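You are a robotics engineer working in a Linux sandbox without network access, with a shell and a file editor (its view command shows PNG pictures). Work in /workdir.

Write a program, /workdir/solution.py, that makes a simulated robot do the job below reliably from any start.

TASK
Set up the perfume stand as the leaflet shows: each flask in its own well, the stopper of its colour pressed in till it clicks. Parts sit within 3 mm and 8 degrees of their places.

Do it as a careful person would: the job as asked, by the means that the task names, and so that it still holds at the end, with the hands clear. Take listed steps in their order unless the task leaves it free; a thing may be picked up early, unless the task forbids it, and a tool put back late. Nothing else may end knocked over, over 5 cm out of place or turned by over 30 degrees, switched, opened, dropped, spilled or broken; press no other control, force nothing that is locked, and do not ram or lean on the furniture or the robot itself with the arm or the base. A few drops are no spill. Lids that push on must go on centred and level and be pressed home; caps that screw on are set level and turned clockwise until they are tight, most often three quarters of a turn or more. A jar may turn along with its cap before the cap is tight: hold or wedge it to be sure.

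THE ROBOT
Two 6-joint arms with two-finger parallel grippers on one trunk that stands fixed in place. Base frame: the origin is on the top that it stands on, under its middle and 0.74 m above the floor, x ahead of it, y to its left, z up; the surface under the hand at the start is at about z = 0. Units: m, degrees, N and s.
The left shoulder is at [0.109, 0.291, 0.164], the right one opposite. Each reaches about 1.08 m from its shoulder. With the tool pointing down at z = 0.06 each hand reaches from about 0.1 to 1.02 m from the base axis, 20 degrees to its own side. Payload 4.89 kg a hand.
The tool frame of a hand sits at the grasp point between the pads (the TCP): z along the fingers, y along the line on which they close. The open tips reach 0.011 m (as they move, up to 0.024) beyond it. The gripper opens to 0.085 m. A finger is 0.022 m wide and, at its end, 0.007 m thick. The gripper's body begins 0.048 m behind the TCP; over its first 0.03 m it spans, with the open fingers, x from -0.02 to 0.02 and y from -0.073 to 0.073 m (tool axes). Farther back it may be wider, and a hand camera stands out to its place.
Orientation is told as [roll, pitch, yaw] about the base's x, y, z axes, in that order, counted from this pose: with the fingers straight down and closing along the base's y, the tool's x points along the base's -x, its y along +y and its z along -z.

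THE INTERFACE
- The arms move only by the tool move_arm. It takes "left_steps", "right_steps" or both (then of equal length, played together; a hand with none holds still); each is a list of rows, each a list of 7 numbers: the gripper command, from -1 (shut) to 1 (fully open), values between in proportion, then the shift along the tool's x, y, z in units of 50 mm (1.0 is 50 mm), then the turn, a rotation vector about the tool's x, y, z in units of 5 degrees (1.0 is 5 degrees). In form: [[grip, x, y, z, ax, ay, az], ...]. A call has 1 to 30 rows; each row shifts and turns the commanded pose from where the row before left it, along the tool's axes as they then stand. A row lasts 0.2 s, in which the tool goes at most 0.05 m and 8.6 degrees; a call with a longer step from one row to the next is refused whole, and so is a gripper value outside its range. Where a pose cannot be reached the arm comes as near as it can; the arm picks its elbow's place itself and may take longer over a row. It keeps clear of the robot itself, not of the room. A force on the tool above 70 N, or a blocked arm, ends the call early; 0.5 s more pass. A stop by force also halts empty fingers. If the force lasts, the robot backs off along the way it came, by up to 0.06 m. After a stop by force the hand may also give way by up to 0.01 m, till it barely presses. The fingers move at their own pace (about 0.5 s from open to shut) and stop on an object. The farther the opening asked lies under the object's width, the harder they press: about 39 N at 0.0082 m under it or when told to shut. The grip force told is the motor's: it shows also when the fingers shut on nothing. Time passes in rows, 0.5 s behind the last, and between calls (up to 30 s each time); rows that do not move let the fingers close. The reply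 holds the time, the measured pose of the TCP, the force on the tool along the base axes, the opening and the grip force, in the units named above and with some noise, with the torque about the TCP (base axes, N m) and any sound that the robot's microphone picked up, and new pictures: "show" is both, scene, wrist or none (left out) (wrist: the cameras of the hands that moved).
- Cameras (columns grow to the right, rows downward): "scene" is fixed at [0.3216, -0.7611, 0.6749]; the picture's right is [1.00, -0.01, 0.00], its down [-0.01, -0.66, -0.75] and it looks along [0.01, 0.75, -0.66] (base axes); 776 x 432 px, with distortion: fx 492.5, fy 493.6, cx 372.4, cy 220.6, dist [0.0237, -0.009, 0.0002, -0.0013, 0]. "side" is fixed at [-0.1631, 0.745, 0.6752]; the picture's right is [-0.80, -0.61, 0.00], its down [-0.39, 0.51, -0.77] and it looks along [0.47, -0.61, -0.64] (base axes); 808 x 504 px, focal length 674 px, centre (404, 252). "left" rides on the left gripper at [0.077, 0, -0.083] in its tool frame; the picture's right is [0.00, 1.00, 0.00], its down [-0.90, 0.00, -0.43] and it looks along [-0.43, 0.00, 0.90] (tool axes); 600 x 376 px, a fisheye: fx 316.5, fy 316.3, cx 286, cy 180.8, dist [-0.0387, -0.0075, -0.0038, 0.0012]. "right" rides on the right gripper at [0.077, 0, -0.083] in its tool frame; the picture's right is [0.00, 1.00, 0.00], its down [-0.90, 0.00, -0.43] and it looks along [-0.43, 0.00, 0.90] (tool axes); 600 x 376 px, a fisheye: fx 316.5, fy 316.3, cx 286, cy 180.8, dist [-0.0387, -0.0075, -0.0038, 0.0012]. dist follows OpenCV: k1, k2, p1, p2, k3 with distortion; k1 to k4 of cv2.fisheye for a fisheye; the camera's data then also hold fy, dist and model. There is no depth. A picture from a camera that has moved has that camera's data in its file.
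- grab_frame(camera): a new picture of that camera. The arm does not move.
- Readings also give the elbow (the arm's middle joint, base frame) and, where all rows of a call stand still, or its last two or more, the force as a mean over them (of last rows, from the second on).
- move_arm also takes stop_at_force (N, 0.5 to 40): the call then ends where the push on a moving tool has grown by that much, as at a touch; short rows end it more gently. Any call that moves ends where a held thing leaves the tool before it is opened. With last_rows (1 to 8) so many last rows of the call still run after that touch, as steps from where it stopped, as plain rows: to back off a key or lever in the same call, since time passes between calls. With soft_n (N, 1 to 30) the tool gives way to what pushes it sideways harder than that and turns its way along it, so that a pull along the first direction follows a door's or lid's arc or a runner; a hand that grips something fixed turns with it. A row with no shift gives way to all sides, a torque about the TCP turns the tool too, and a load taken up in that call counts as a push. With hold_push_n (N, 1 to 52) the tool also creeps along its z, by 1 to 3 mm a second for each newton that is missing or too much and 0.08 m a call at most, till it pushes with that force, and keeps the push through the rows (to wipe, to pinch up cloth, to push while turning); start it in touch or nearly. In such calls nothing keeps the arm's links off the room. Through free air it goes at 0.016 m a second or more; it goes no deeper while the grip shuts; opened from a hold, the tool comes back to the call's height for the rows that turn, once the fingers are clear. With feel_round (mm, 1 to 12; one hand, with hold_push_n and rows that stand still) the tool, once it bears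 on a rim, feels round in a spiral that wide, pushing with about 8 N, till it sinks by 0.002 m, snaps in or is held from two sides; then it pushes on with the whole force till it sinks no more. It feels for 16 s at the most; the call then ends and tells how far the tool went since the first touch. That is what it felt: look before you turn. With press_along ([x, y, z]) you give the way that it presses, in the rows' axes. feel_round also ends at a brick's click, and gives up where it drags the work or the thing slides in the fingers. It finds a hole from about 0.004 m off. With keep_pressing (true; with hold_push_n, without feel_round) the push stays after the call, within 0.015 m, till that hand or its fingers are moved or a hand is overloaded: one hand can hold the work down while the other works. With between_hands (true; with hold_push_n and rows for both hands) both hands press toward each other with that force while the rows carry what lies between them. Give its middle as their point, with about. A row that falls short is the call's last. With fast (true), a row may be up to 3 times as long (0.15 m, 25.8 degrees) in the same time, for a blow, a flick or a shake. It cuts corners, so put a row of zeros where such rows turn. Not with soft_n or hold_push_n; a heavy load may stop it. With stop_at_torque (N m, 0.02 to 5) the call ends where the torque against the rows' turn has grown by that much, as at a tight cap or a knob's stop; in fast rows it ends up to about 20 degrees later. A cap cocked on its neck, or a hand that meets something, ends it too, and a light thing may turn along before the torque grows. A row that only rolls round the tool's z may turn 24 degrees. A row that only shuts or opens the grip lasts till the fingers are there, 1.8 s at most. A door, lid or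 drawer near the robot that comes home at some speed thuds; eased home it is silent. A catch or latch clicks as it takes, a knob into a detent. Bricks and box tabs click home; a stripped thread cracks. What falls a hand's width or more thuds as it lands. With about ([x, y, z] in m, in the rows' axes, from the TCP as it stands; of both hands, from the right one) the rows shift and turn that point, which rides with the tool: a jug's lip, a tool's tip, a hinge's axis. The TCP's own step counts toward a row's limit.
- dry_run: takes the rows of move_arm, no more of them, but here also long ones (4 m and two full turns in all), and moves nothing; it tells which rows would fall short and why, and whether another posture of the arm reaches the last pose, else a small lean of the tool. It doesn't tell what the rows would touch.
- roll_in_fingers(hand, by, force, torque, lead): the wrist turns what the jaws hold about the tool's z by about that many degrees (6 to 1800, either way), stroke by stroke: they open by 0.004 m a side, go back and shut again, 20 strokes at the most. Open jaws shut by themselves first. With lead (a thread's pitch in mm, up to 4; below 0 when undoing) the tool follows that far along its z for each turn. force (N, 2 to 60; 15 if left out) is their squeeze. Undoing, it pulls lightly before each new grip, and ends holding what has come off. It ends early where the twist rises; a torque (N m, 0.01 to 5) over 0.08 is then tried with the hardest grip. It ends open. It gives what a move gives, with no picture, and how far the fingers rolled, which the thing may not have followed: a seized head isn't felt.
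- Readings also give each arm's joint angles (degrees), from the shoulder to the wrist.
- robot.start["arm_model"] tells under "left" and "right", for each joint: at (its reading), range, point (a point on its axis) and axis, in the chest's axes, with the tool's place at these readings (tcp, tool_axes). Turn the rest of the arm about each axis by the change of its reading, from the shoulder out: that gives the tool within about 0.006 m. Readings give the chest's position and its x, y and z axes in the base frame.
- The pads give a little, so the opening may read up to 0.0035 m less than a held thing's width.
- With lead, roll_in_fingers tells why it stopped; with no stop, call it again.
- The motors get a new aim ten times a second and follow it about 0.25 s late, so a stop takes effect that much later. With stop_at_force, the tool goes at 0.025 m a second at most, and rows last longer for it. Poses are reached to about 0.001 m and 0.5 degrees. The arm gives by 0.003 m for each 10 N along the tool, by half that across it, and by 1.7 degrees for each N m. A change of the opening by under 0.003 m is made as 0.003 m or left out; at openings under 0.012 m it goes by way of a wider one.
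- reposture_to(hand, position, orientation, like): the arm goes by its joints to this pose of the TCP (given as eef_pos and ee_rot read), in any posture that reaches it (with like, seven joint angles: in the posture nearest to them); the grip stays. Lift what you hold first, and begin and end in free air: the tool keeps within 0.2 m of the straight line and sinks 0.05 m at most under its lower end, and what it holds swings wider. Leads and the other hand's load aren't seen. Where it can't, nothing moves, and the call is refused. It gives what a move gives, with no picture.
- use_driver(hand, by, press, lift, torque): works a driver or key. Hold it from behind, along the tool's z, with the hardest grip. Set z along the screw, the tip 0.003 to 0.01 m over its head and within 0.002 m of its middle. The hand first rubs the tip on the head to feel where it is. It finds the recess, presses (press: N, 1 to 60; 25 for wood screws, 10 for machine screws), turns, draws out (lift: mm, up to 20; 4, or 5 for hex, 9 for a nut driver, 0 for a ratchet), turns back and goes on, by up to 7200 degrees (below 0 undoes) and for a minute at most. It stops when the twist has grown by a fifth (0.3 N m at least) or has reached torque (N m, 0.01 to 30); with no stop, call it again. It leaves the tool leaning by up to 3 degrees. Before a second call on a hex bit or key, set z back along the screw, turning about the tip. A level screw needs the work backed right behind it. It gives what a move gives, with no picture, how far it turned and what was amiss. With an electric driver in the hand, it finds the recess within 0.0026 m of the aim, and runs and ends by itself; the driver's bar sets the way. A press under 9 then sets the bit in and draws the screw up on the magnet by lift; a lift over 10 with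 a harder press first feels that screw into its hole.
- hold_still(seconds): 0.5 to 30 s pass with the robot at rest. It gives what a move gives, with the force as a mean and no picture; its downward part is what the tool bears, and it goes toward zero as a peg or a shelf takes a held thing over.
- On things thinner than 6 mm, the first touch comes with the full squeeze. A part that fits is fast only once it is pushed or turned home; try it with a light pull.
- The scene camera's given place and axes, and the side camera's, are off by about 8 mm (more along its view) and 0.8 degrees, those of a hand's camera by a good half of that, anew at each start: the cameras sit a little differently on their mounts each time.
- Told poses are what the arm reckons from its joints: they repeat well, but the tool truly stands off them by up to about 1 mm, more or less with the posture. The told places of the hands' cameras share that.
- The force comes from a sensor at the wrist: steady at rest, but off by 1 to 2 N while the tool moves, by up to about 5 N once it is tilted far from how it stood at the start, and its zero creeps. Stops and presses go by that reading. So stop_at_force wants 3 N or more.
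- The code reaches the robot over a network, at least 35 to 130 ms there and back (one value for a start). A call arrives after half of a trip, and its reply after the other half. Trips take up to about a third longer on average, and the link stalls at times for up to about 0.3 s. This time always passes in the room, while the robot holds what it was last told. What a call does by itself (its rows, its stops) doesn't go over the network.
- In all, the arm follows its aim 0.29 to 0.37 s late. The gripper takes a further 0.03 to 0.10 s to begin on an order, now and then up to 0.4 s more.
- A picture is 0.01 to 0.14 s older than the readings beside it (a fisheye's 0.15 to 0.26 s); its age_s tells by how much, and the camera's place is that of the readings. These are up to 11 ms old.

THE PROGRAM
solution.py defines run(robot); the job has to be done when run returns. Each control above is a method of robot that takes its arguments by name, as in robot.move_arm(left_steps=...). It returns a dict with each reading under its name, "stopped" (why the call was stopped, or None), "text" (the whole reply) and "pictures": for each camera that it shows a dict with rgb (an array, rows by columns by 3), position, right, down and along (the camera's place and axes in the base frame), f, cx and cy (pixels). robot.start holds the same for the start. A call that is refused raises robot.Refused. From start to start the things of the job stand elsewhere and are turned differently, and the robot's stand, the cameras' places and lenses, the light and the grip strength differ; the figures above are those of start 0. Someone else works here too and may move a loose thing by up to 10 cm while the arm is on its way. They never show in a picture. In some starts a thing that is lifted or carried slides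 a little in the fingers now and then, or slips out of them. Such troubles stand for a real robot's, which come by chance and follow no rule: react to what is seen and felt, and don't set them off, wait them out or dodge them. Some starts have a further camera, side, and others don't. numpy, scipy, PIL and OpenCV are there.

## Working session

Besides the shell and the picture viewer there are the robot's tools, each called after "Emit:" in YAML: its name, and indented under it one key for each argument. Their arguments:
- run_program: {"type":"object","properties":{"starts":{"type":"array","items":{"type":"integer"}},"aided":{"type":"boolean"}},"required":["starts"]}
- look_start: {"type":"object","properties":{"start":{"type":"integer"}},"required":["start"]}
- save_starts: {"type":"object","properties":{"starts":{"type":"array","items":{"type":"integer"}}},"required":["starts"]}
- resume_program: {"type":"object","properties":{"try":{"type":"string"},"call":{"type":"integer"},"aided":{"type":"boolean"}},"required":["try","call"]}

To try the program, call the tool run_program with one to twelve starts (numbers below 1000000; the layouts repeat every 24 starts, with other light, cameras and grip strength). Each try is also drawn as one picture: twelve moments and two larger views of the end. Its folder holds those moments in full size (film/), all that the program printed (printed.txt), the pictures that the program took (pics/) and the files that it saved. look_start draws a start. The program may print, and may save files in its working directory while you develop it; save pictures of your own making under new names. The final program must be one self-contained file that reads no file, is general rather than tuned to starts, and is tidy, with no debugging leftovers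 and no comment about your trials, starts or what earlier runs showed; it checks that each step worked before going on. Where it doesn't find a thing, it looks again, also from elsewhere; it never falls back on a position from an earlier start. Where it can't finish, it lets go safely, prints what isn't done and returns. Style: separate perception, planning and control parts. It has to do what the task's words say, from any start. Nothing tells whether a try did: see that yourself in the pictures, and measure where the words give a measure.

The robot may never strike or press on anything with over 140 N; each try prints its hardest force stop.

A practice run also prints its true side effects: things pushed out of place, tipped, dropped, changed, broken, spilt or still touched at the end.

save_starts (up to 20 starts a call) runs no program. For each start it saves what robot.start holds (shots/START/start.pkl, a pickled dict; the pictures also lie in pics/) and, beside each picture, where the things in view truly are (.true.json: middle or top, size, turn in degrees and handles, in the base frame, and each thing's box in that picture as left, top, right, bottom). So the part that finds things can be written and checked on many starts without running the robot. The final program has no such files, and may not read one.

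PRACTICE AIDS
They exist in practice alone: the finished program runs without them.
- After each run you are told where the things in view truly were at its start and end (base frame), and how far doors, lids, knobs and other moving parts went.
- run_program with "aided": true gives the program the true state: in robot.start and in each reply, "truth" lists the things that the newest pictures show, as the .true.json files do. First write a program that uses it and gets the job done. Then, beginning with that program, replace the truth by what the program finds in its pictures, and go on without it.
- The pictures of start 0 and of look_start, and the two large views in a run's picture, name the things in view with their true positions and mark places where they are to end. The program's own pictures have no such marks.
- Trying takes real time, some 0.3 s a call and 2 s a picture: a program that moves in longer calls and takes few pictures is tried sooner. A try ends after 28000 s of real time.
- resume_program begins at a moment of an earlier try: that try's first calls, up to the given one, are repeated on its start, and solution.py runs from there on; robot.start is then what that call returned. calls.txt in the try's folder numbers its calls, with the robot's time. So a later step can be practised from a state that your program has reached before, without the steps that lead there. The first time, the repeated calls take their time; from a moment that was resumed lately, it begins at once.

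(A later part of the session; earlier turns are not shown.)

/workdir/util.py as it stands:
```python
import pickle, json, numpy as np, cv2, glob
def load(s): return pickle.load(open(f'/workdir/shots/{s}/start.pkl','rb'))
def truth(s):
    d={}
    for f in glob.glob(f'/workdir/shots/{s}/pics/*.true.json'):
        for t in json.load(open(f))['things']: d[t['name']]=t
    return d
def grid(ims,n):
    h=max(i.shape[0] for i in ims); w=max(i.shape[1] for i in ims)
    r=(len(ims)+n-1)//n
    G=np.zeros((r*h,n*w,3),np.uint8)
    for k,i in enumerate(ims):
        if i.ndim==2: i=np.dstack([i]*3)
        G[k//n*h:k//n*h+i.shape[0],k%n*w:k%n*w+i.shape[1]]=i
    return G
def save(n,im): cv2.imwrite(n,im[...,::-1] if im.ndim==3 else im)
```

View /workdir/v/scene0.png

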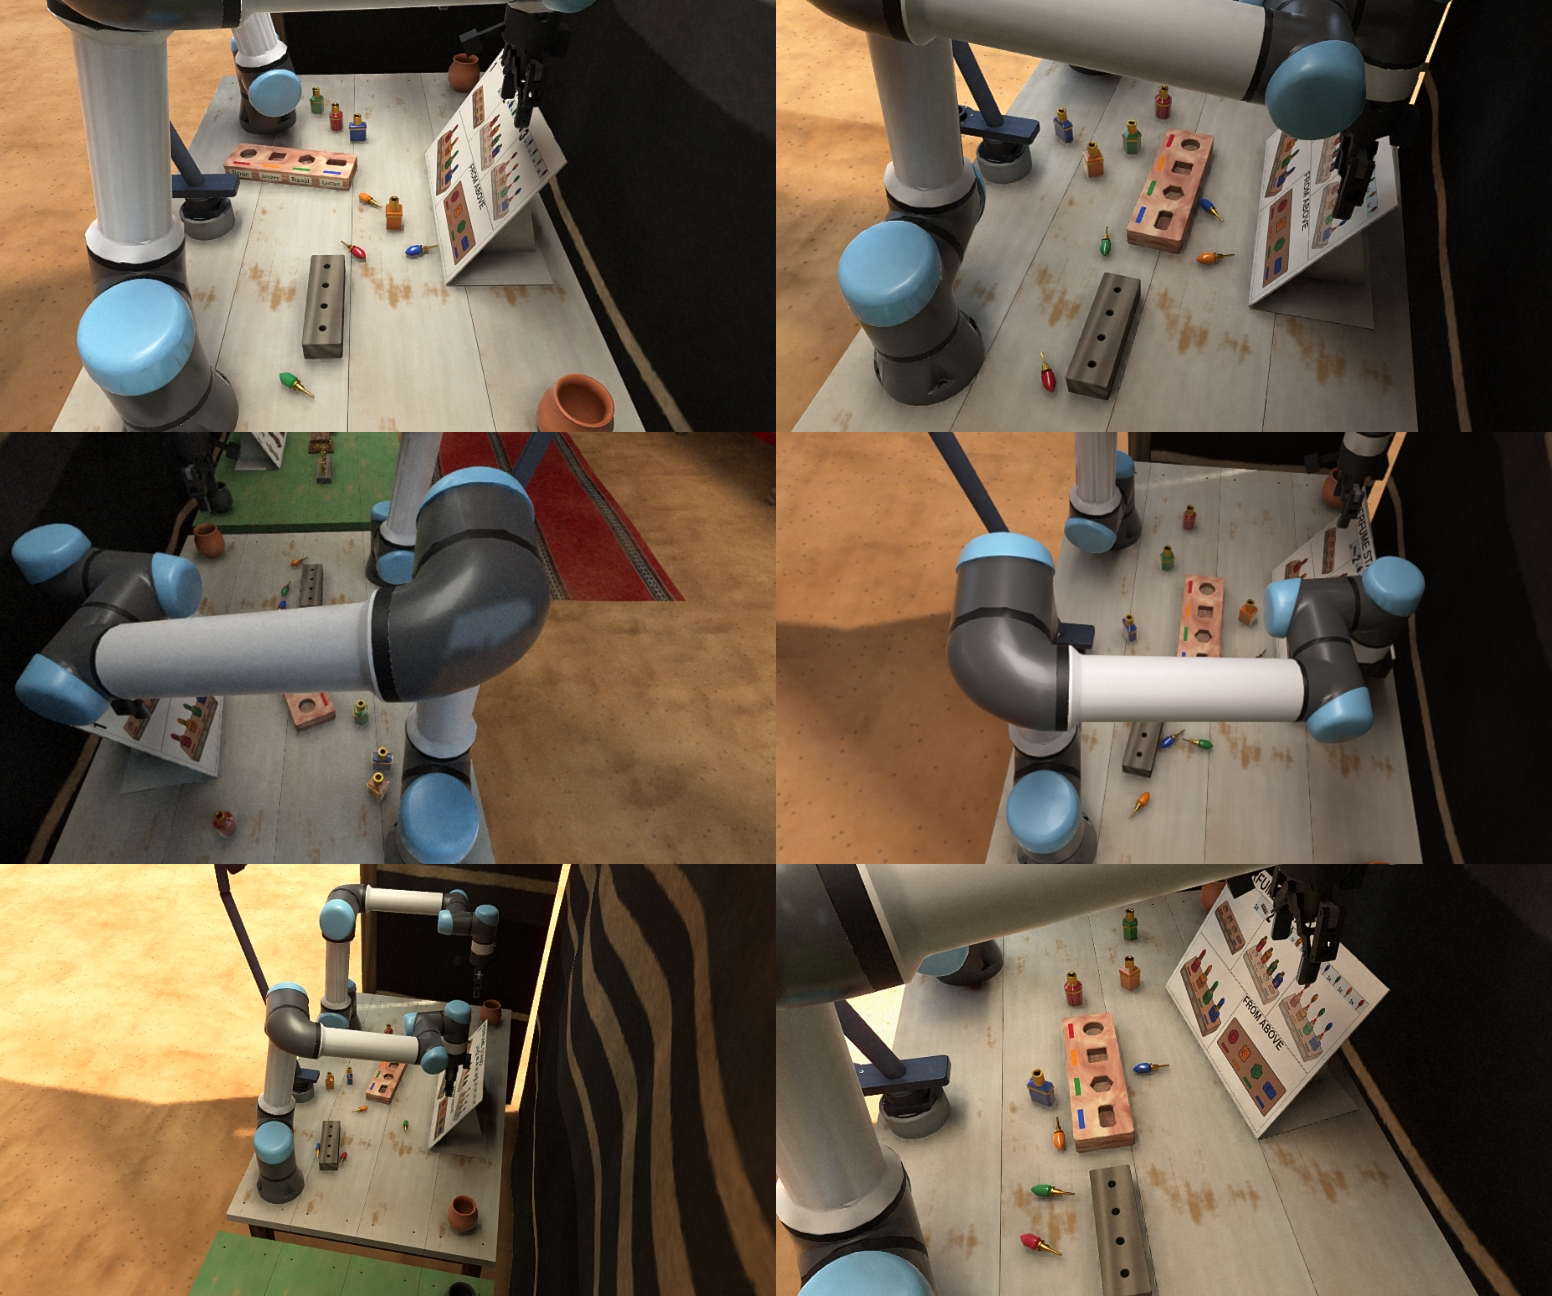

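View /workdir/v/scene1.png

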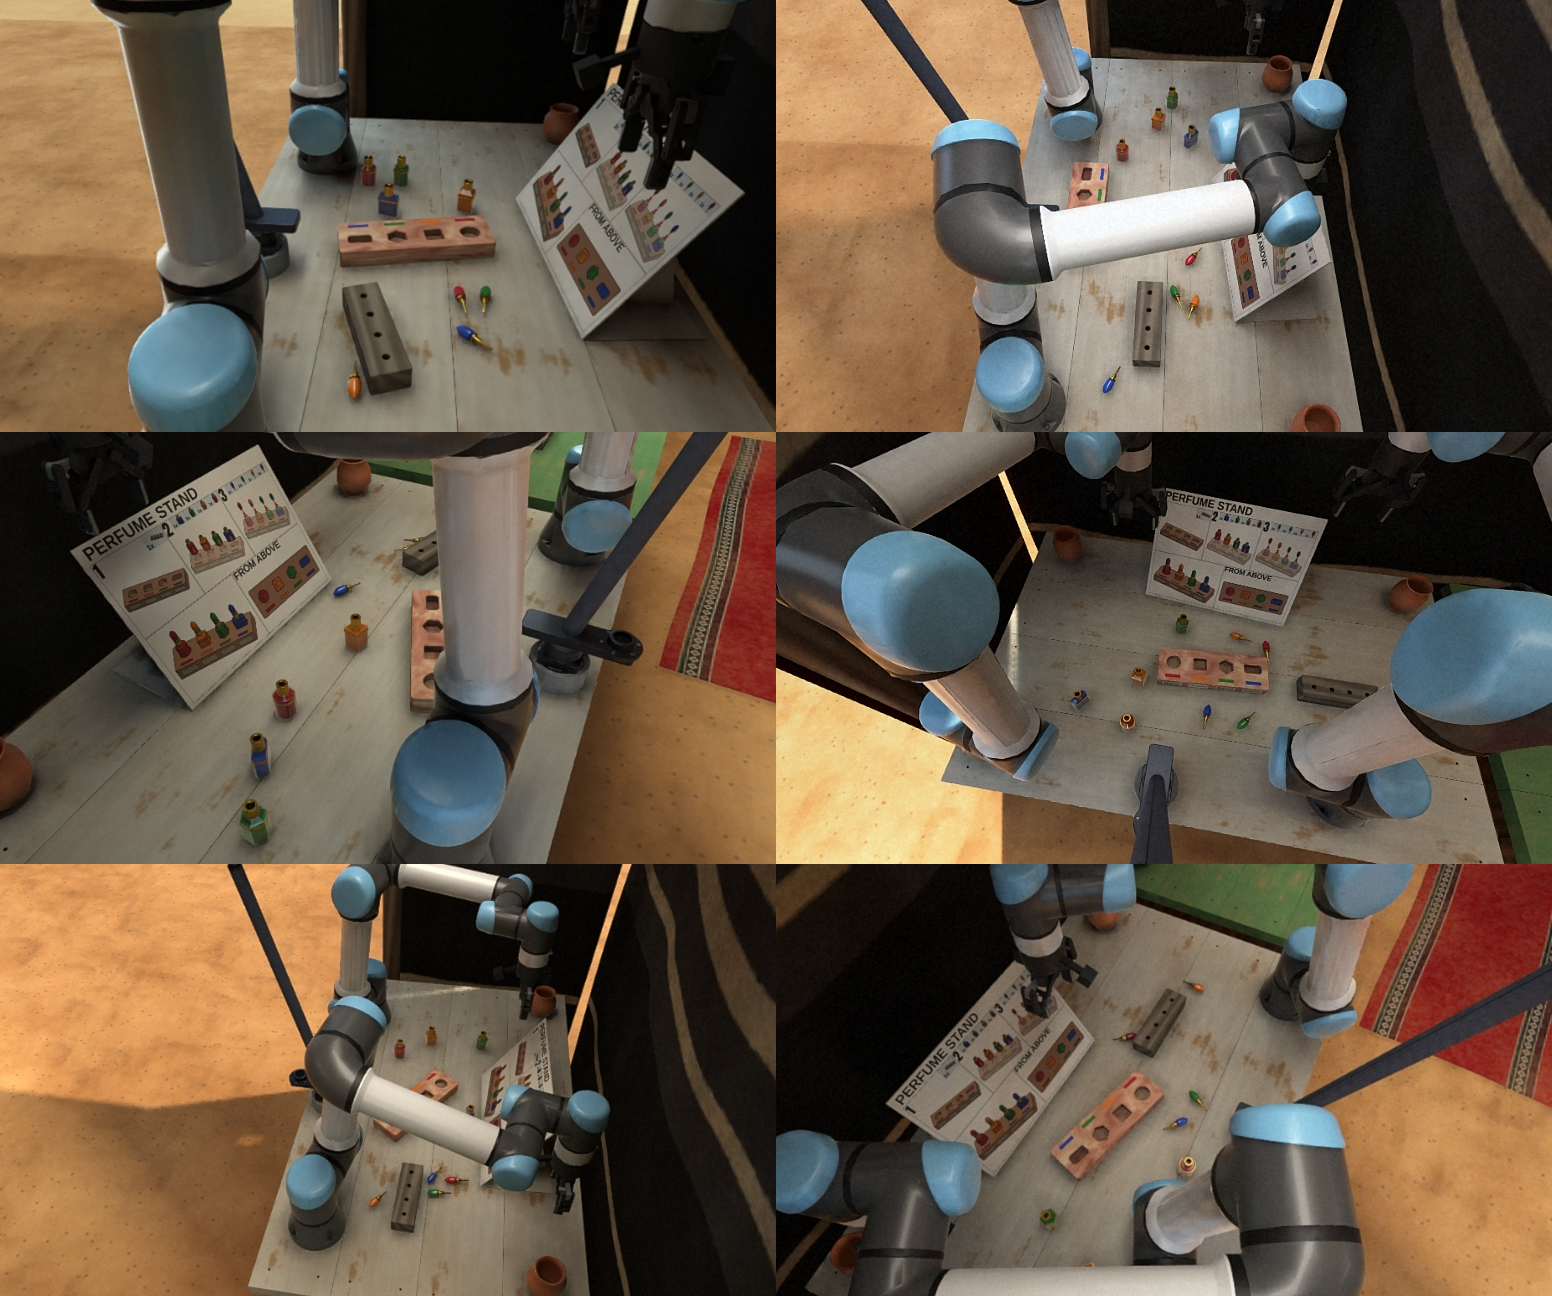

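View /workdir/v/scene2.png

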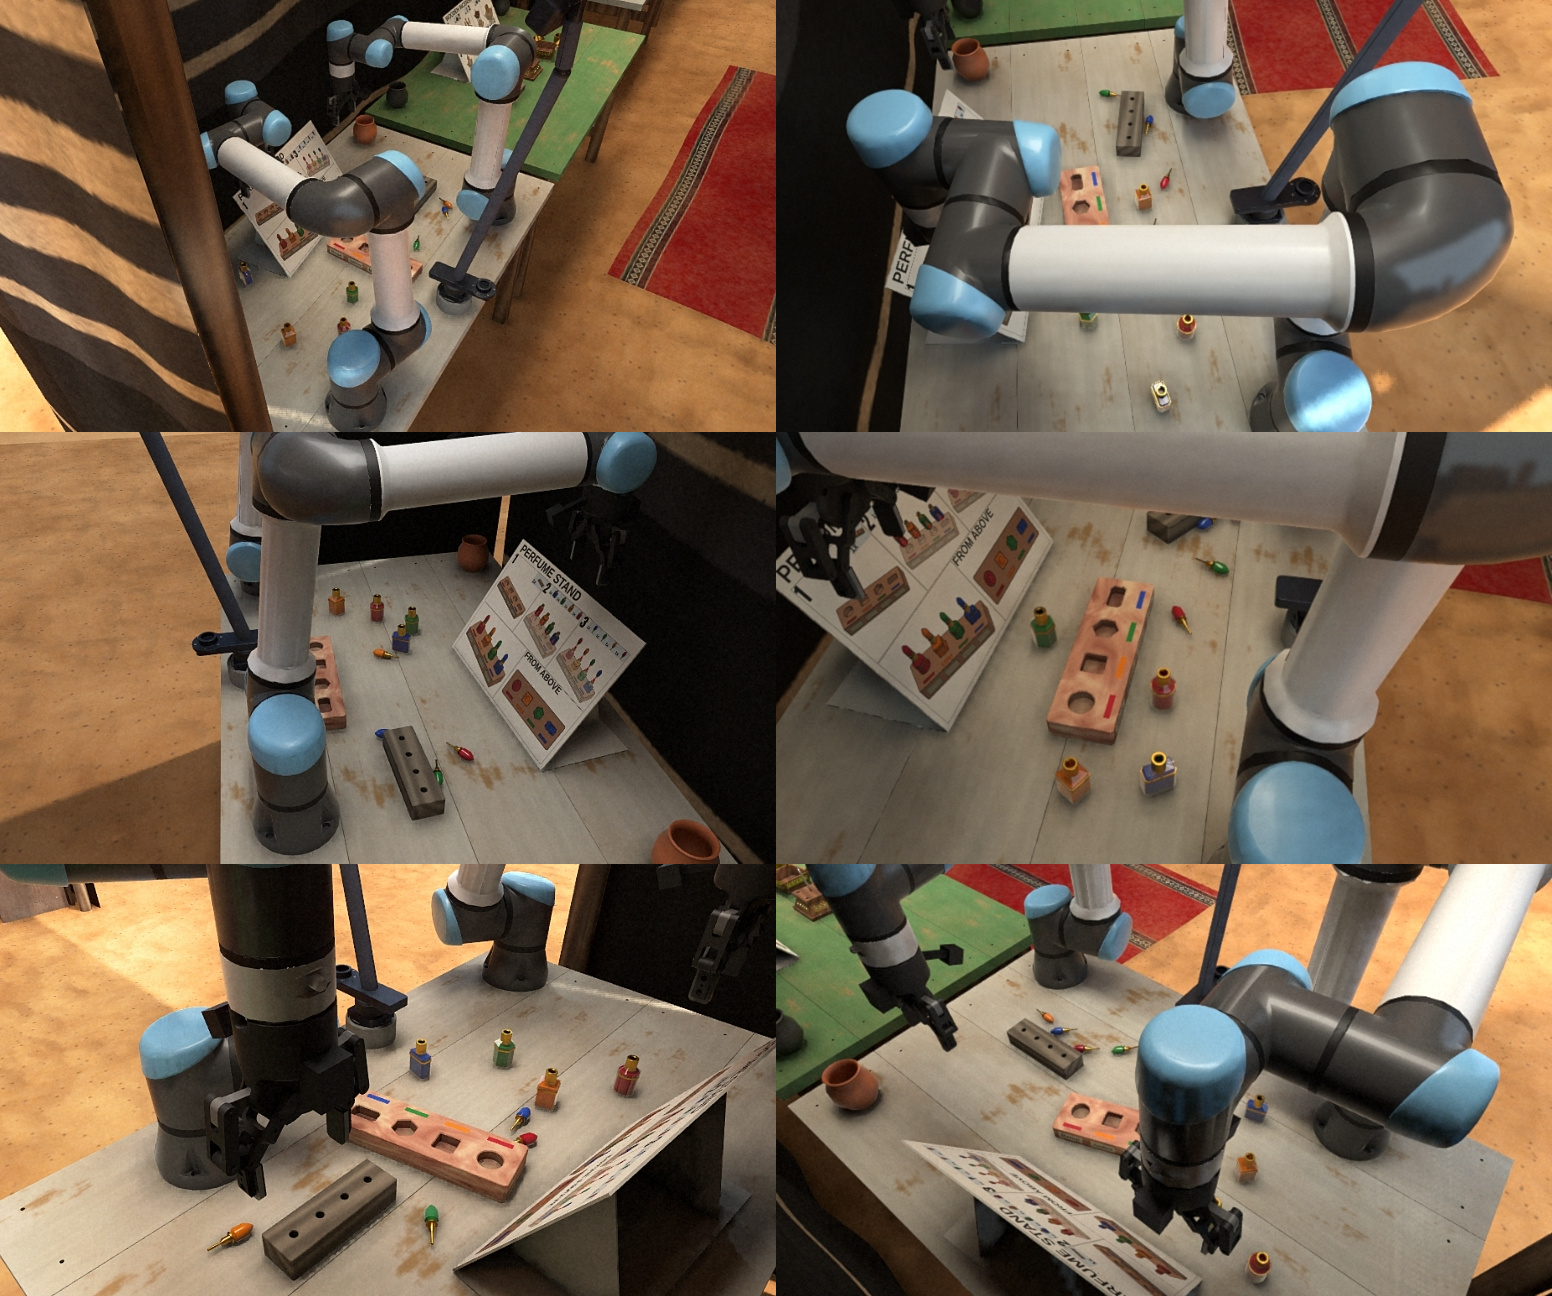

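View /workdir/v/scene3.png

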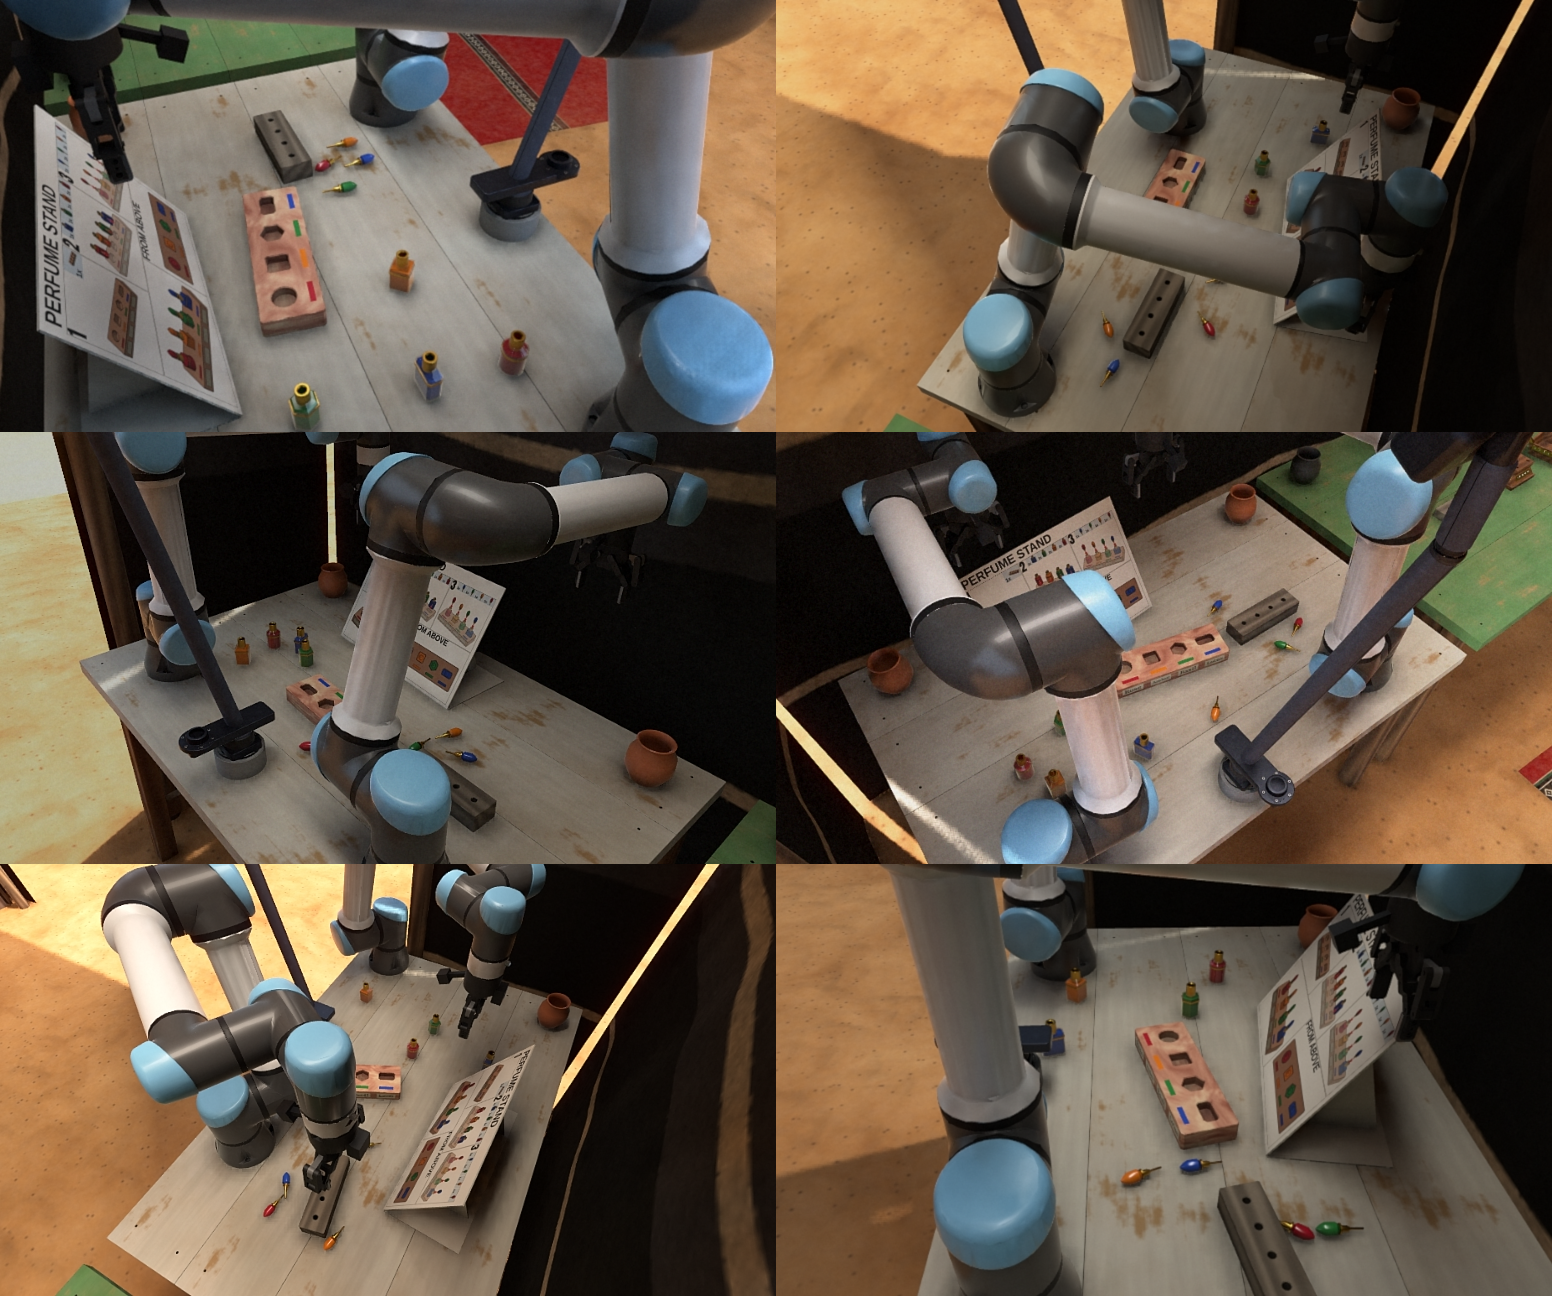

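```bash
cd /workdir; mkdir -p exp; cat > exp/base.py <<'E'
import numpy as np, cv2, pickle, json
from scipy.spatial.transform import Rotation as Rot
R0=np.diag([-1.,1,-1])
def ori(roll=0,pitch=0,yaw=0): return Rot.from_euler('xyz',[roll,pitch,yaw],degrees=True).as_matrix()@R0
class B:
    def __init__(s,robot):
        s.r=robot; s.last=robot.start; s.grip={'left':1.,'right':1.}
    def pose(s,h): return np.array(s.last[h+'_eef_pos']), ori(*s.last[h+'_ee_rot'])
    def go(s,h,p,R=None,show='none',step=0.045,**kw):
        p0,Ra=s.pose(h); p=np.array(p,float)
        if R is None: R=Ra
        rv=Rot.from_matrix(Ra.T@R).as_rotvec()
        n=max(1,int(np.ceil(max(np.linalg.norm(p-p0)/step,np.degrees(np.linalg.norm(rv))/8))))
        rows=[];Rc=Ra
        for i in range(n):
            rows.append([s.grip[h],*(Rc.T@(p-p0)/n/0.05),*(np.degrees(rv)/n/5)]); Rc=Rc@Rot.from_rotvec(rv/n).as_matrix()
        rows=[[float(x) for x in r] for r in rows]
        for i in range(0,n,30):
            s.last=s.r.move_arm(**{h+'_steps':rows[i:i+30]},show=show if i+30>=n else 'none',**kw)
        p1,R1=s.pose(h)
        print('go',h,p.round(4),'err',((p1-p)*1000).round(1),np.degrees(Rot.from_matrix(R.T@R1).as_rotvec()).round(2),'F',s.last[h+'_force'],'w',s.last[h+'_grip_width'],s.last['stopped'],s.last[h+'_joint angles'],s.last['time'],s.last.get('sound'))
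        return s.last
    def snap(s,h):
        return s.r.grab_frame(camera=h)
    def lookat(s,h,target,dist,tilt,yaw):
        "camera axis tilt from vertical"
        R=ori(0,25.5-tilt,yaw)
        al=R@np.array([-0.43,0,0.903])
        c=np.array(target)-al*dist
        s.go(h,c-R@np.array([0.077,0,-0.083]),R)
        return s.snap(h)
    def setgrip(s,h,w):
        s.grip[h]=float(np.clip(w/0.085*2-1,-1,1))
        s.last=s.r.move_arm(**{h+'_steps':[[s.grip[h],0,0,0,0,0,0]]})
        print('grip',s.last[h+'_grip_width'],s.last[h+'_gripper_force'],s.last[h+'_force'],s.last['stopped'])
E
cat exp/base.py - > solution.py <<'E'
def run(robot):
    b=B(robot)
    print(robot.start.get('truth'))
    b.go('right',[0.4,-0.35,0.35])
    print(b.last['text']); print(b.last.keys())
    r=b.lookat('left',[0.3,0.2,0],0.42,0,0)
    print(r['text'],r.keys(), r.get('truth'))
    b.lookat('left',[0.3,0.02,0.036],0.25,0,0)
    b.lookat('left',[0.3,0.08,0.036],0.17,10,0)
    b.lookat('left',[0.3,-0.04,0.036],0.17,10,0)
    b.lookat('left',[0.59,0.07,0.13],0.3,50,0)
    for t in ([0.281,0.25,0.04],[0.4,0.282,0.04],[0.428,0.461,0.04]):
        b.lookat('left',t,0.18,0,0)
        b.lookat('left',t,0.155,25,0)
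        b.lookat('left',t,0.155,55,0)
    b.lookat('left',[0.4,0.282,0.04],0.25,25,-90)
    t=[0.206,-0.005,0.04]
    b.lookat('left',t,0.18,0,-90)
    b.lookat('left',t,0.155,25,-90)
    b.lookat('left',t,0.155,55,-90)
    b.go('left',[0.35,0.4,0.3],ori())
    b.lookat('right',[0.3,-0.2,0],0.42,0,0)
    b.lookat('right',[0.3,-0.2,0],0.25,0,70)
    t=[0.213,-0.193,0.01]
    b.lookat('right',t,0.15,0,73)
    b.lookat('right',t,0.13,25,73)
    b.lookat('right',t,0.13,45,73)
    b.go('right',[0.3,-0.2,0.3],ori())
    print(robot.dry_run(right_steps=[[1,2,-3,4,0,0,0],[1,2,0,0,0,0,0]]))
    b.setgrip('right',0); b.snap('right'); b.snap('scene')
E
```

```text
(no output)
```

Emit:
run_program:
  starts: [5]
  aided: true

```text
start 5: the program ran to its end; ended at 56 s after 53 calls; force stops 0; side effects: none; picture: runs/003_start5/film.png
truly, at the start (base frame, m): sandstone stand middle [0.3, 0.02, 0.018], turned -90.0 degrees; red flask middle [0.281, 0.25, 0.035], turned -53.0 degrees; orange flask middle [0.4, 0.282, 0.035], turned -56.0 degrees; green flask middle [0.428, 0.461, 0.035], turned -69.0 degrees; blue flask middle [0.206, -0.005, 0.035], turned -35.0 degrees; red stopper middle [0.192, -0.275, 0.01], turned -34.0 degrees; orange stopper middle [0.228, -0.086, 0.01], turned 91.0 degrees; green stopper middle [0.213, -0.193, 0.01], turned -17.0 degrees; blue stopper middle [0.401, 0.032, 0.01], turned -1.0 degrees; leaflet middle [0.601, 0.071, 0.133], turned -80.0 degrees; clay pot middle [0.66, 0.54, 0.046], turned -90.0 degrees; stopper rack middle [0.3, -0.28, 0.02], turned -90.0 degrees
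truly, at the end (base frame, m): sandstone stand middle [0.3, 0.02, 0.018], turned -90.0 degrees; red flask middle [0.281, 0.25, 0.035], turned -53.0 degrees; orange flask middle [0.4, 0.282, 0.035], turned -56.0 degrees; green flask middle [0.428, 0.461, 0.035], turned -69.0 degrees; blue flask middle [0.206, -0.005, 0.035], turned -35.0 degrees; red stopper middle [0.192, -0.275, 0.01], turned -34.0 degrees; orange stopper middle [0.228, -0.086, 0.01], turned 91.0 degrees; green stopper middle [0.213, -0.193, 0.01], turned -17.0 degrees; blue stopper middle [0.401, 0.032, 0.01], turned -1.0 degrees; stopper rack middle [0.3, -0.28, 0.02], turned -90.0 degrees; clay pot middle [0.66, 0.54, 0.046], turned -90.0 degrees
[42.5, 2.2, 0.0, 133.1, 113.1, 102.3, -27.9] 48.3 None
go right [ 0.2193 -0.1725  0.0442] err [0.8 0.8 0.7] [ 0.2 -0.2  0. ] F [-0.6, 0.5, 1.3] w 0.0851 None [30.5, -13.5, 0.0, 151.2, 137.6, 90.3, -42.5] 50.0 None
go right [ 0.2155 -0.185   0.0495] err [ 1.8  5.8 -3.5] [-0.13  9.1  -0.09] F [0.0, 0.5, 0.0] w 0.0851 None [20.9, -22.8, 0.0, 159.0, 142.6, 81.7, -51.8] 51.5 None
go right [ 0.3 -0.2  0.3] err [ 0.4 -0.2  0.3] [0.  0.  0.3] F [0.2, 0.1, 0.3] w 0.0851 None [18.1, -27.3, 0.0, 117.2, 89.9, 90.0, 18.4] 54.4 None
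{'stopped': None, 'text': "right hand would fall short: row 1, 2 (row 1: the arm would meet the robot's body; short by 0.062 m and 0.0 degrees; no clear posture reaches the last pose from here)", 'right hand would fall short': "row 1, 2 (row 1: the arm would meet the robot's body; short by 0.062 m and 0.0 degrees; no clear posture reaches the last pose from here)", 'truth': [{'name': 'sandstone stand', 'centre': [0.3, 0.02, 0.018], 'size': [0.29, 0.095, 0.036], 'yaw': -90.0, 'tilt': 0, 'foot_top_z': [0.0, 0.036]}, {'name': 'red flask', 'centre': [0.281, 0.25, 0.035], 'size': [0.036, 0.036, 0.07], 'yaw': -53.0, 'tilt': 0, 'foot_top_z': [0.0, 0.07]}, {'name': 'orange flask', 'centre': [0.4, 0.282, 0.035], 'size': [0.033, 0.033, 0.07], 'yaw': -56.0, 'tilt': 0, 'foot_top_z': [0.0, 0.07]}, {'name': 'green flask', 'centre': [0.428, 0.461, 0.035], 'size': [0.034, 0.039, 0.07], 'yaw': -69.0, 'tilt': 0, 'foot_top_z': [0.0, 0.07]}, {'name': 'blue flask', 'centre': [0.206, -0.005, 0.035], 'size': [0.044, 0.023, 0.07], 'yaw': -35.0, 'tilt': 0, 'foot_top_z': [0.0, 0.07]}, {'name': 'red stopper', 'centre': [0.192, -0.275, 0.01], 'size': [0.019, 0.019, 0.066], 'yaw': -34.0, 'tilt': 90, 'foot_top_z': [0.0, 0.019]}, {'name': 'orange stopper', 'centre': [0.228, -0.086, 0.01], 'size': [0.019, 0.019, 0.066], 'yaw': 91.0, 'tilt': 90, 'foot_top_z': [0.0, 0.019]}, {'name': 'green stopper', 'centre': [0.213, -0.193, 0.01], 'size': [0.019, 0.019, 0.066], 'yaw': -17.0, 'tilt': 90, 'foot_top_z': [0.0, 0.019]}, {'name': 'blue stopper', 'centre': [0.401, 0.032, 0.01], 'size': [0.019, 0.019, 0.066], 'yaw': -1.0, 'tilt': 90, 'foot_top_z': [0.0, 0.019]}, {'name': 'stopper rack', 'centre': [0.3, -0.28, 0.02], 'size': [0.19, 0.06, 0.04], 'yaw': -90.0, 'tilt': 0, 'foot_top_z': [0.0, 0.04]}, {'name': 'clay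 pot', 'centre': [0.66, 0.54, 0.046], 'size': [0.092, 0.09, 0.091], 'yaw': -90.0, 'tilt': 0, 'foot_top_z': [0.0, 0.091]}], 'pictures': {}}
grip 0.0 32.1 [0.1, 0.5, 0.1] None
```

```bash
cd /workdir; ls runs runs/003_start5 runs/003_start5/pics; cut -c1-330 runs/003_start5/printed.txt; head -20 runs/003_start5/calls.txt | cut -c1-200
```

```text
runs:
003_start5

runs/003_start5:
calls.txt
film
film.png
pics
printed.txt
solution.py

runs/003_start5/pics:
000_left.json
000_left.png
000_right.json
000_right.png
000_scene.json
000_scene.png
000_side.json
000_side.png
003_left.json
003_left.png
006_left.json
006_left.png
008_left.json
008_left.png
010_left.json
010_left.png
013_left.json
013_left.png
015_left.json
015_left.png
017_left.json
017_left.png
020_left.json
020_left.png
022_left.json
022_left.png
024_left.json
024_left.png
027_left.json
027_left.png
029_left.json
029_left.png
031_left.json
031_left.png
034_left.json
034_left.png
036_left.json
036_left.png
039_left.json
039_left.png
041_left.json
041_left.png
043_left.json
043_left.png
047_right.json
047_right.png
049_right.json
049_right.png
052_right.json
052_right.png
054_right.json
054_right.png
056_right.json
056_right.png
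061_right.json
061_right.png
062_scene.json
062_scene.png
[{'name': 'sandstone stand', 'centre': [0.3, 0.02, 0.018], 'size': [0.29, 0.095, 0.036], 'yaw': -90.0, 'tilt': 0, 'foot_top_z': [0.0, 0.036]}, {'name': 'red flask', 'centre': [0.281, 0.25, 0.035], 'size': [0.036, 0.036, 0.07], 'yaw': -53.0, 'tilt': 0, 'foot_top_z': [0.0, 0.07]}, {'name': 'orange flask', 'centre': [0.4, 0.282, 0.
go right [ 0.4  -0.35  0.35] err [-0.9  0.  -0.8] [-0.2 -0.2 -0. ] F [-0.1, 0.5, 0.3] w 0.0851 None [-11.3, -23.9, 0.0, 108.3, 84.6, 89.7, -11.3] 2.1 None
time: 2.1
left_eef_pos: [0.502, 0.2502, 0.3154]
left_ee_rot: [0.0, 0.1, 0.0]
left_force: [0.3, -0.1, 0.1]
left_moment: [0.01, 0.04, 0.0]
left_grip_width: 0.0851
left_gripper_force: 0.0
left_joint angles: [4.6, -4.9, 0.0, 99.3, 94.3, 90.0, 4.6]
left_elbow: [0.023, 0.4161, 0.5869]
right_eef_pos: [0.3991, -0.35, 0.3492]
right_ee_rot: [0.3, -0.2, 0.0]
right_force: [-0.1, 0.5, 0.3]
right_moment: [-0.08, 0.01, 0.01]
right_grip_width: 0.0851
right_gripper_force: 0.0
right_joint angles: [-11.3, -23.9, 0.0, 108.3, 84.6, 89.7, -11.3]
right_elbow: [-0.1072, -0.3789, 0.553]
right joints allow a turn about the tool's z of: [180.0, -160.0]
chest position: [-0.0003, -0.0, 0.1639]
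chest axes: [[1.0, -0.0001, 0.0], [0.0001, 1.0, 0.0], [0.0, 0.0, 1.0]]
dict_keys(['stopped', 'text', 'time', 'left_eef_pos', 'left_ee_rot', 'left_force', 'left_moment', 'left_grip_width', 'left_gripper_force', 'left_joint angles', 'left_elbow', 'right_eef_pos', 'right_ee_rot', 'right_force', 'right_moment', 'right_grip_width', 'right_gripper_force', 'right_joint angles', 'right_elbow', "right joint
go left [0.334 0.2   0.312] err [-0.4  0.2 -0.3] [-0.3 -0.1 -0. ] F [0.0, 0.1, -0.3] w 0.0851 None [12.5, -8.9, 0.0, 100.6, 66.7, 85.0, 11.4] 3.7 None
taken dict_keys(['stopped', 'text', 'taken', 'truth', 'pictures']) [{'name': 'sandstone stand', 'centre': [0.3, 0.02, 0.018], 'size': [0.29, 0.095, 0.036], 'yaw': -90.0, 'tilt': 0, 'foot_top_z': [0.0, 0.036]}, {'name': 'red flask', 'centre': [0.281, 0.25, 0.035], 'size': [0.036, 0.036, 0.07], 'yaw': -53.0, 'tilt': 0, 'foot_top_z
go left [0.3339 0.02   0.178 ] err [ 0.4 -1.1  1.2] [ 0.1  0.1 -0. ] F [0.2, 0.4, -0.3] w 0.0851 None [32.5, 10.6, 0.0, 101.4, 90.1, 76.5, 29.9] 5.6 None
go left [0.3226 0.08   0.1029] err [-0.5  0.2 -0.1] [ 0.15  0.1  -0.19] F [0.2, 1.1, -0.1] w 0.0851 None [29.5, 4.8, 0.0, 120.7, 112.0, 82.3, 28.8] 7.1 None
go left [ 0.3226 -0.04    0.1029] err [ 0.3  0.  -0.1] [-0.15  0.   -0.19] F [0.2, -0.4, -0.9] w 0.0851 None [40.9, 16.8, 0.0, 106.3, 111.1, 80.1, 40.0] 8.7 None
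go left [0.4648 0.07   0.2794] err [-0.1  0.6 -0.1] [0.38 0.   0.18] F [-0.1, 1.0, -0.8] w 0.0851 None [31.9, -3.0, 0.0, 111.6, 129.9, 102.3, 29.3] 10.9 None
go left [0.3149 0.25   0.112 ] err [-0.2 -0.6  0. ] [ 0.1 -0.2  0. ] F [-0.6, -0.5, 0.2] w 0.0851 None [5.7, -6.2, 0.0, 129.2, 97.7, 87.5, 5.1] 13.2 None
go left [0.2918 0.25   0.0969] err [ 0.5  0.3 -0.1] [ 0.2 -0.1 -0.1] F [0.5, -0.2, 0.7] w 0.0851 None [8.2, -24.1, 0.0, 146.9, 122.4, 89.8, 8.3] 14.9 None
go left [0.262  0.25   0.0947] err [12.3 -0.5  0.6] [-0.3  11.6   0.03] F [1.0, 0.6, -0.8] w 0.0851 None [13.6, -35.7, 0.0, 158.6, 140.2, 94.4, 13.0] 16.4 None
go left [0.4339 0.282  0.112 ] err [ 0.3 -0.3 -0.9] [0.06 0.2  0.09] F [0.7, -0.6, -0.4] w 0.0851 None [0.5, 8.1, 0.0, 114.6, 97.1, 89.8, 0.4] 18.5 None
go left [0.4108 0.282  0.0969] err [-0.3 -0.1  1. ] [ 0.2 -0.1  0.1] F [0.2, 0.7, 0.1] w 0.0851 None [0.5, -7.1, 0.0, 135.8, 128.3, 89.8, 0.4] 20.1 None
go left [0.381  0.282  0.0947] err [ 0.3  0.4 -0.2] [-0.3   0.4   0.18] F [0.6, 0.1, -0.9] w 0.0851 None [1.3, -15.2, 0.0, 159.1, 173.1, 91.0, 1.0] 21.8 None
go left [0.4619 0.461  0.112 ] err [ 0.2  0.6 -0.8] [0.11 0.2  0.18] F [-0.3, 0.3, 0.2] w 0.0851 None [-20.0, 9.5, 0.0, 113.4, 98.5, 98.4, -18.3] 24.2 None
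go left [0.4388 0.461  0.0969] err [ 0.2 -0.8  0.2] [ 0.  -0.1  0. ] F [-0.3, 0.1, 0.0] w 0.0851 None [-26.5, -6.2, 0.0, 135.2, 128.6, 90.2, -26.5] 26.0 None
go left [0.409  0.461  0.0947] err [ 2.  -0.2  0.5] [-0.15  1.7   0.09] F [0.4, 0.6, -1.0] w 0.0851 None [-43.3, -22.7, 0.0, 158.9, 157.3, 71.4, -39.9] 27.7 None
go left [0.4    0.3113 0.183 ] err [ 0.2  0.2 -0.4] [0.3 0.2 0.1] F [0.7, 0.4, 0.1] w 0.0851 None [-3.8, -18.1, 0.0, 129.5, 111.1, 90.7, -93.9] 31.0 None
go left [ 0.206  -0.0389  0.112 ] err [ 1.9 -1.2  1.5] [ 0.09 -0.3  -0.18] F [0.4, -0.4, -0.5] w 0.0851 None [62.0, 18.5, 0.0, 101.5, 97.4, 101.5, -25.5] 34.8 None
go left [ 0.206  -0.0158  0.0969] err [ 0.  -0.7  0.9] [ 0.  -0.2 -0. ] F [-0.8, -0.6, -0.3] w 0.0851 None [54.7, 5.0, 0.0, 124.1, 128.8, 90.2, -35.3] 36.5 None
go left [0.206  0.014  0.0947] err [-0.8  0.1 -1. ] [ 0.1  0.2 -0. ] F [-1.1, 1.3, -0.1] w 0.0851 None [38.5, -4.5, 0.0, 148.2, 162.9, 67.5, -47.6] 39.1 None
go left [0.35 0.4  0.3 ] err [-0.6  0.3  0.7] [ 0.  -0.1  0. ] F [-0.1, -0.5, -0.8] w 0.0851 None [-23.7, -33.5, 0.0, 119.9, 86.6, 89.9, -23.6] 42.5 None
go right [ 0.334 -0.2    0.312] err [-0.  -0.6  0.4] [ 0.3 -0.2  0. ] F [0.6, -0.3, 0.0] w 0.0851 None [12.5, -9.0, 0.0, 100.5, 66.7, 85.0, 11.3] 44.0 None
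go right [ 0.3116 -0.1681  0.142 ] err [-0.   0.6 -0.3] [-0.1  0.2  0. ] F [0.5, -0.9, 0.5] w 0.0851 None [33.5, -0.1, 0.0, 119.6, 98.3, 104.8, -33.7] 46.8 None
go right [ 0.2229 -0.1606  0.052 ] err [-0.7  1.   1. ] [-0.24 -0.3   0.09] F [0.5, -1.5, 0.2] w 0.0851 None [42.5, 2.2, 0.0, 133.1, 113.1, 102.3, -27.9] 48.3 None
go right [ 0.2193 -0.1725  0.0442] err [0.8 0.8 0.7] [ 0.2 -0.2  0. ] F [-0.6, 0.5, 1.3] w 0.0851 None [30.5, -13.5, 0.0, 151.2, 137.6, 90.3, -42.5] 50.0 None
go right [ 0.2155 -0.185   0.0495] err [ 1.8  5.8 -3.5] [-0.13  9.1  -0.09] F [0.0, 0.5, 0.0] w 0.0851 None [20.9, -22.8, 0.0, 159.0, 142.6, 81.7, -51.8] 51.5 None
go right [ 0.3 -0.2  0.3] err [ 0.4 -0.2  0.3] [0.  0.  0.3] F [0.2, 0.1, 0.3] w 0.0851 None [18.1, -27.3, 0.0, 117.2, 89.9, 90.0, 18.4] 54.4 None
{'stopped': None, 'text': "right hand would fall short: row 1, 2 (row 1: the arm would meet the robot's body; short by 0.062 m and 0.0 degrees; no clear posture reaches the last pose from here)", 'right hand would fall short': "row 1, 2 (row 1: the arm would meet the robot's body; short by 0.062 m and 0.0 degrees; no clear postu
grip 0.0 32.1 [0.1, 0.5, 0.1] None
1 2.1 s move_arm
2 3.7 s move_arm
3 3.9 s grab_frame
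4 5.6 s move_arm
5 5.8 s grab_frame
6 7.1 s move_arm
7 7.3 s grab_frame
8 8.7 s move_arm
9 8.8 s grab_frame
10 10.9 s move_arm
11 11.0 s grab_frame
12 13.2 s move_arm
13 13.3 s grab_frame
14 14.9 s move_arm
15 15.0 s grab_frame
16 16.4 s move_arm
17 16.5 s grab_frame
18 18.5 s move_arm
19 18.6 s grab_frame
20 20.1 s move_arm
```

View /workdir/runs/003_start5/film.png

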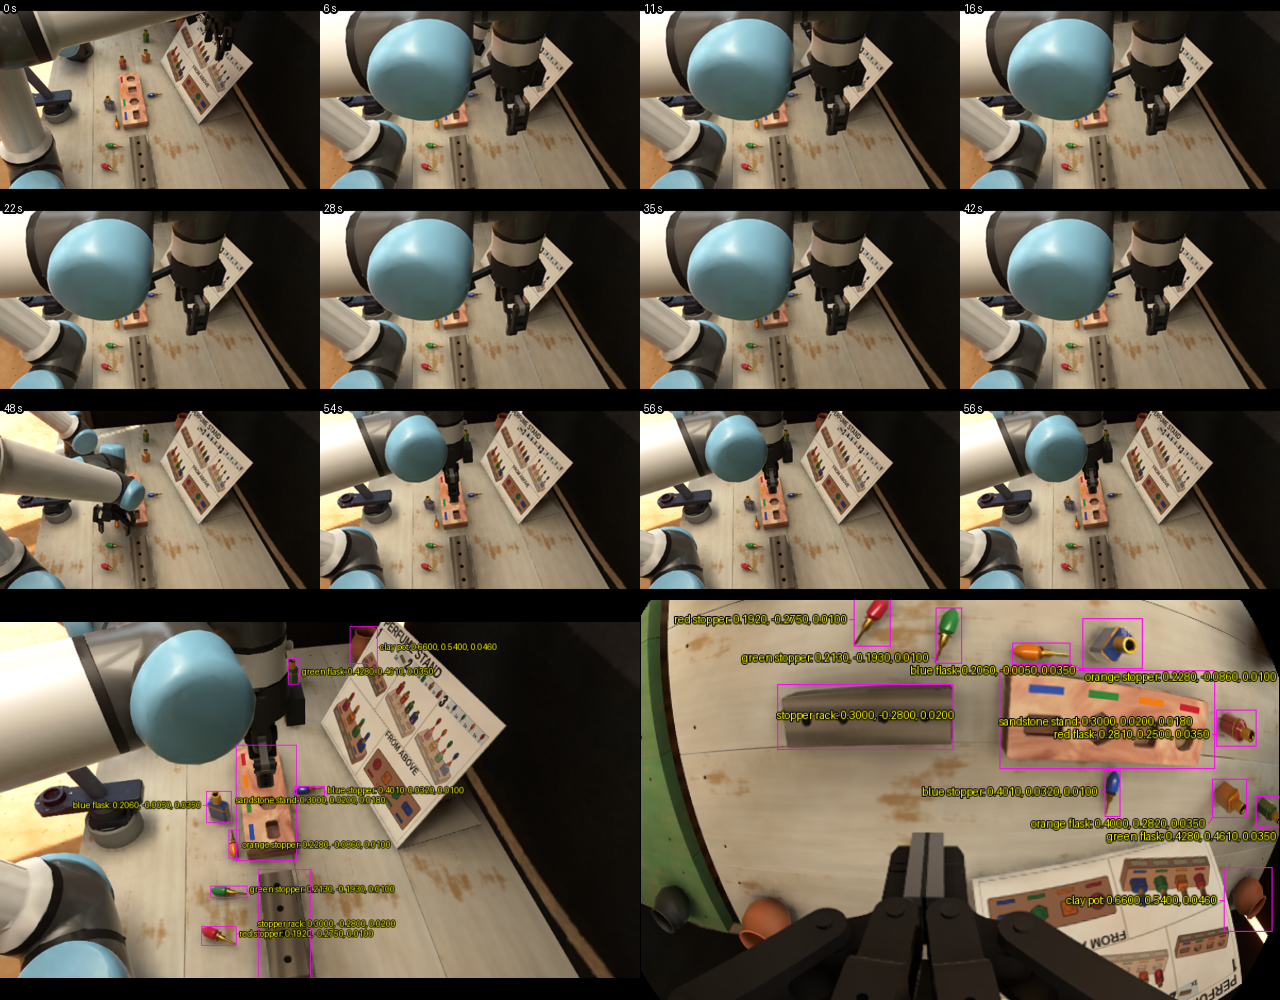

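```bash
cd /workdir; cat >> util.py <<'E'
def pics(run,cams=('left','right')):
    out=[]
    for f in sorted(glob.glob(f'/workdir/runs/{run}*/pics/*.png'),key=lambda f:(f.split('/')[-3],int(f.split('/')[-1].split('_')[0]))):
        n=f.split('/')[-1][:-4]
        if n.split('_')[1] not in cams: continue
        d=json.load(open(f[:-4]+'.json')); d={k:(np.array(v) if isinstance(v,list) else v) for k,v in d.items()}
        d['rgb']=cv2.imread(f)[...,::-1].copy(); d['name']=n; d['hand']=n.split('_')[1]; out.append(d)
    return out
def lab(im,t):
    im=np.ascontiguousarray(im).copy(); cv2.putText(im,str(t),(3,14),0,0.5,(0,0,0),3); cv2.putText(im,str(t),(3,14),0,0.5,(255,255,0),1); return im
def up(im,k): return cv2.resize(im,None,fx=k,fy=k,interpolation=cv2.INTER_CUBIC)
E
python3 -c "
from util import *
P=pics('003')[2:]
save('v/a.png',grid([lab(up(p['rgb'][::-1,::-1],1.5),p['name']) for p in P[:6]],2))
save('v/b.png',grid([lab(up(p['rgb'][80:280,186:386][::-1,::-1],2.2),p['name']) for p in P[5:14]+P[15:18]+P[20:23]+P[23:]],4))
"
```

```text
(no output)
```

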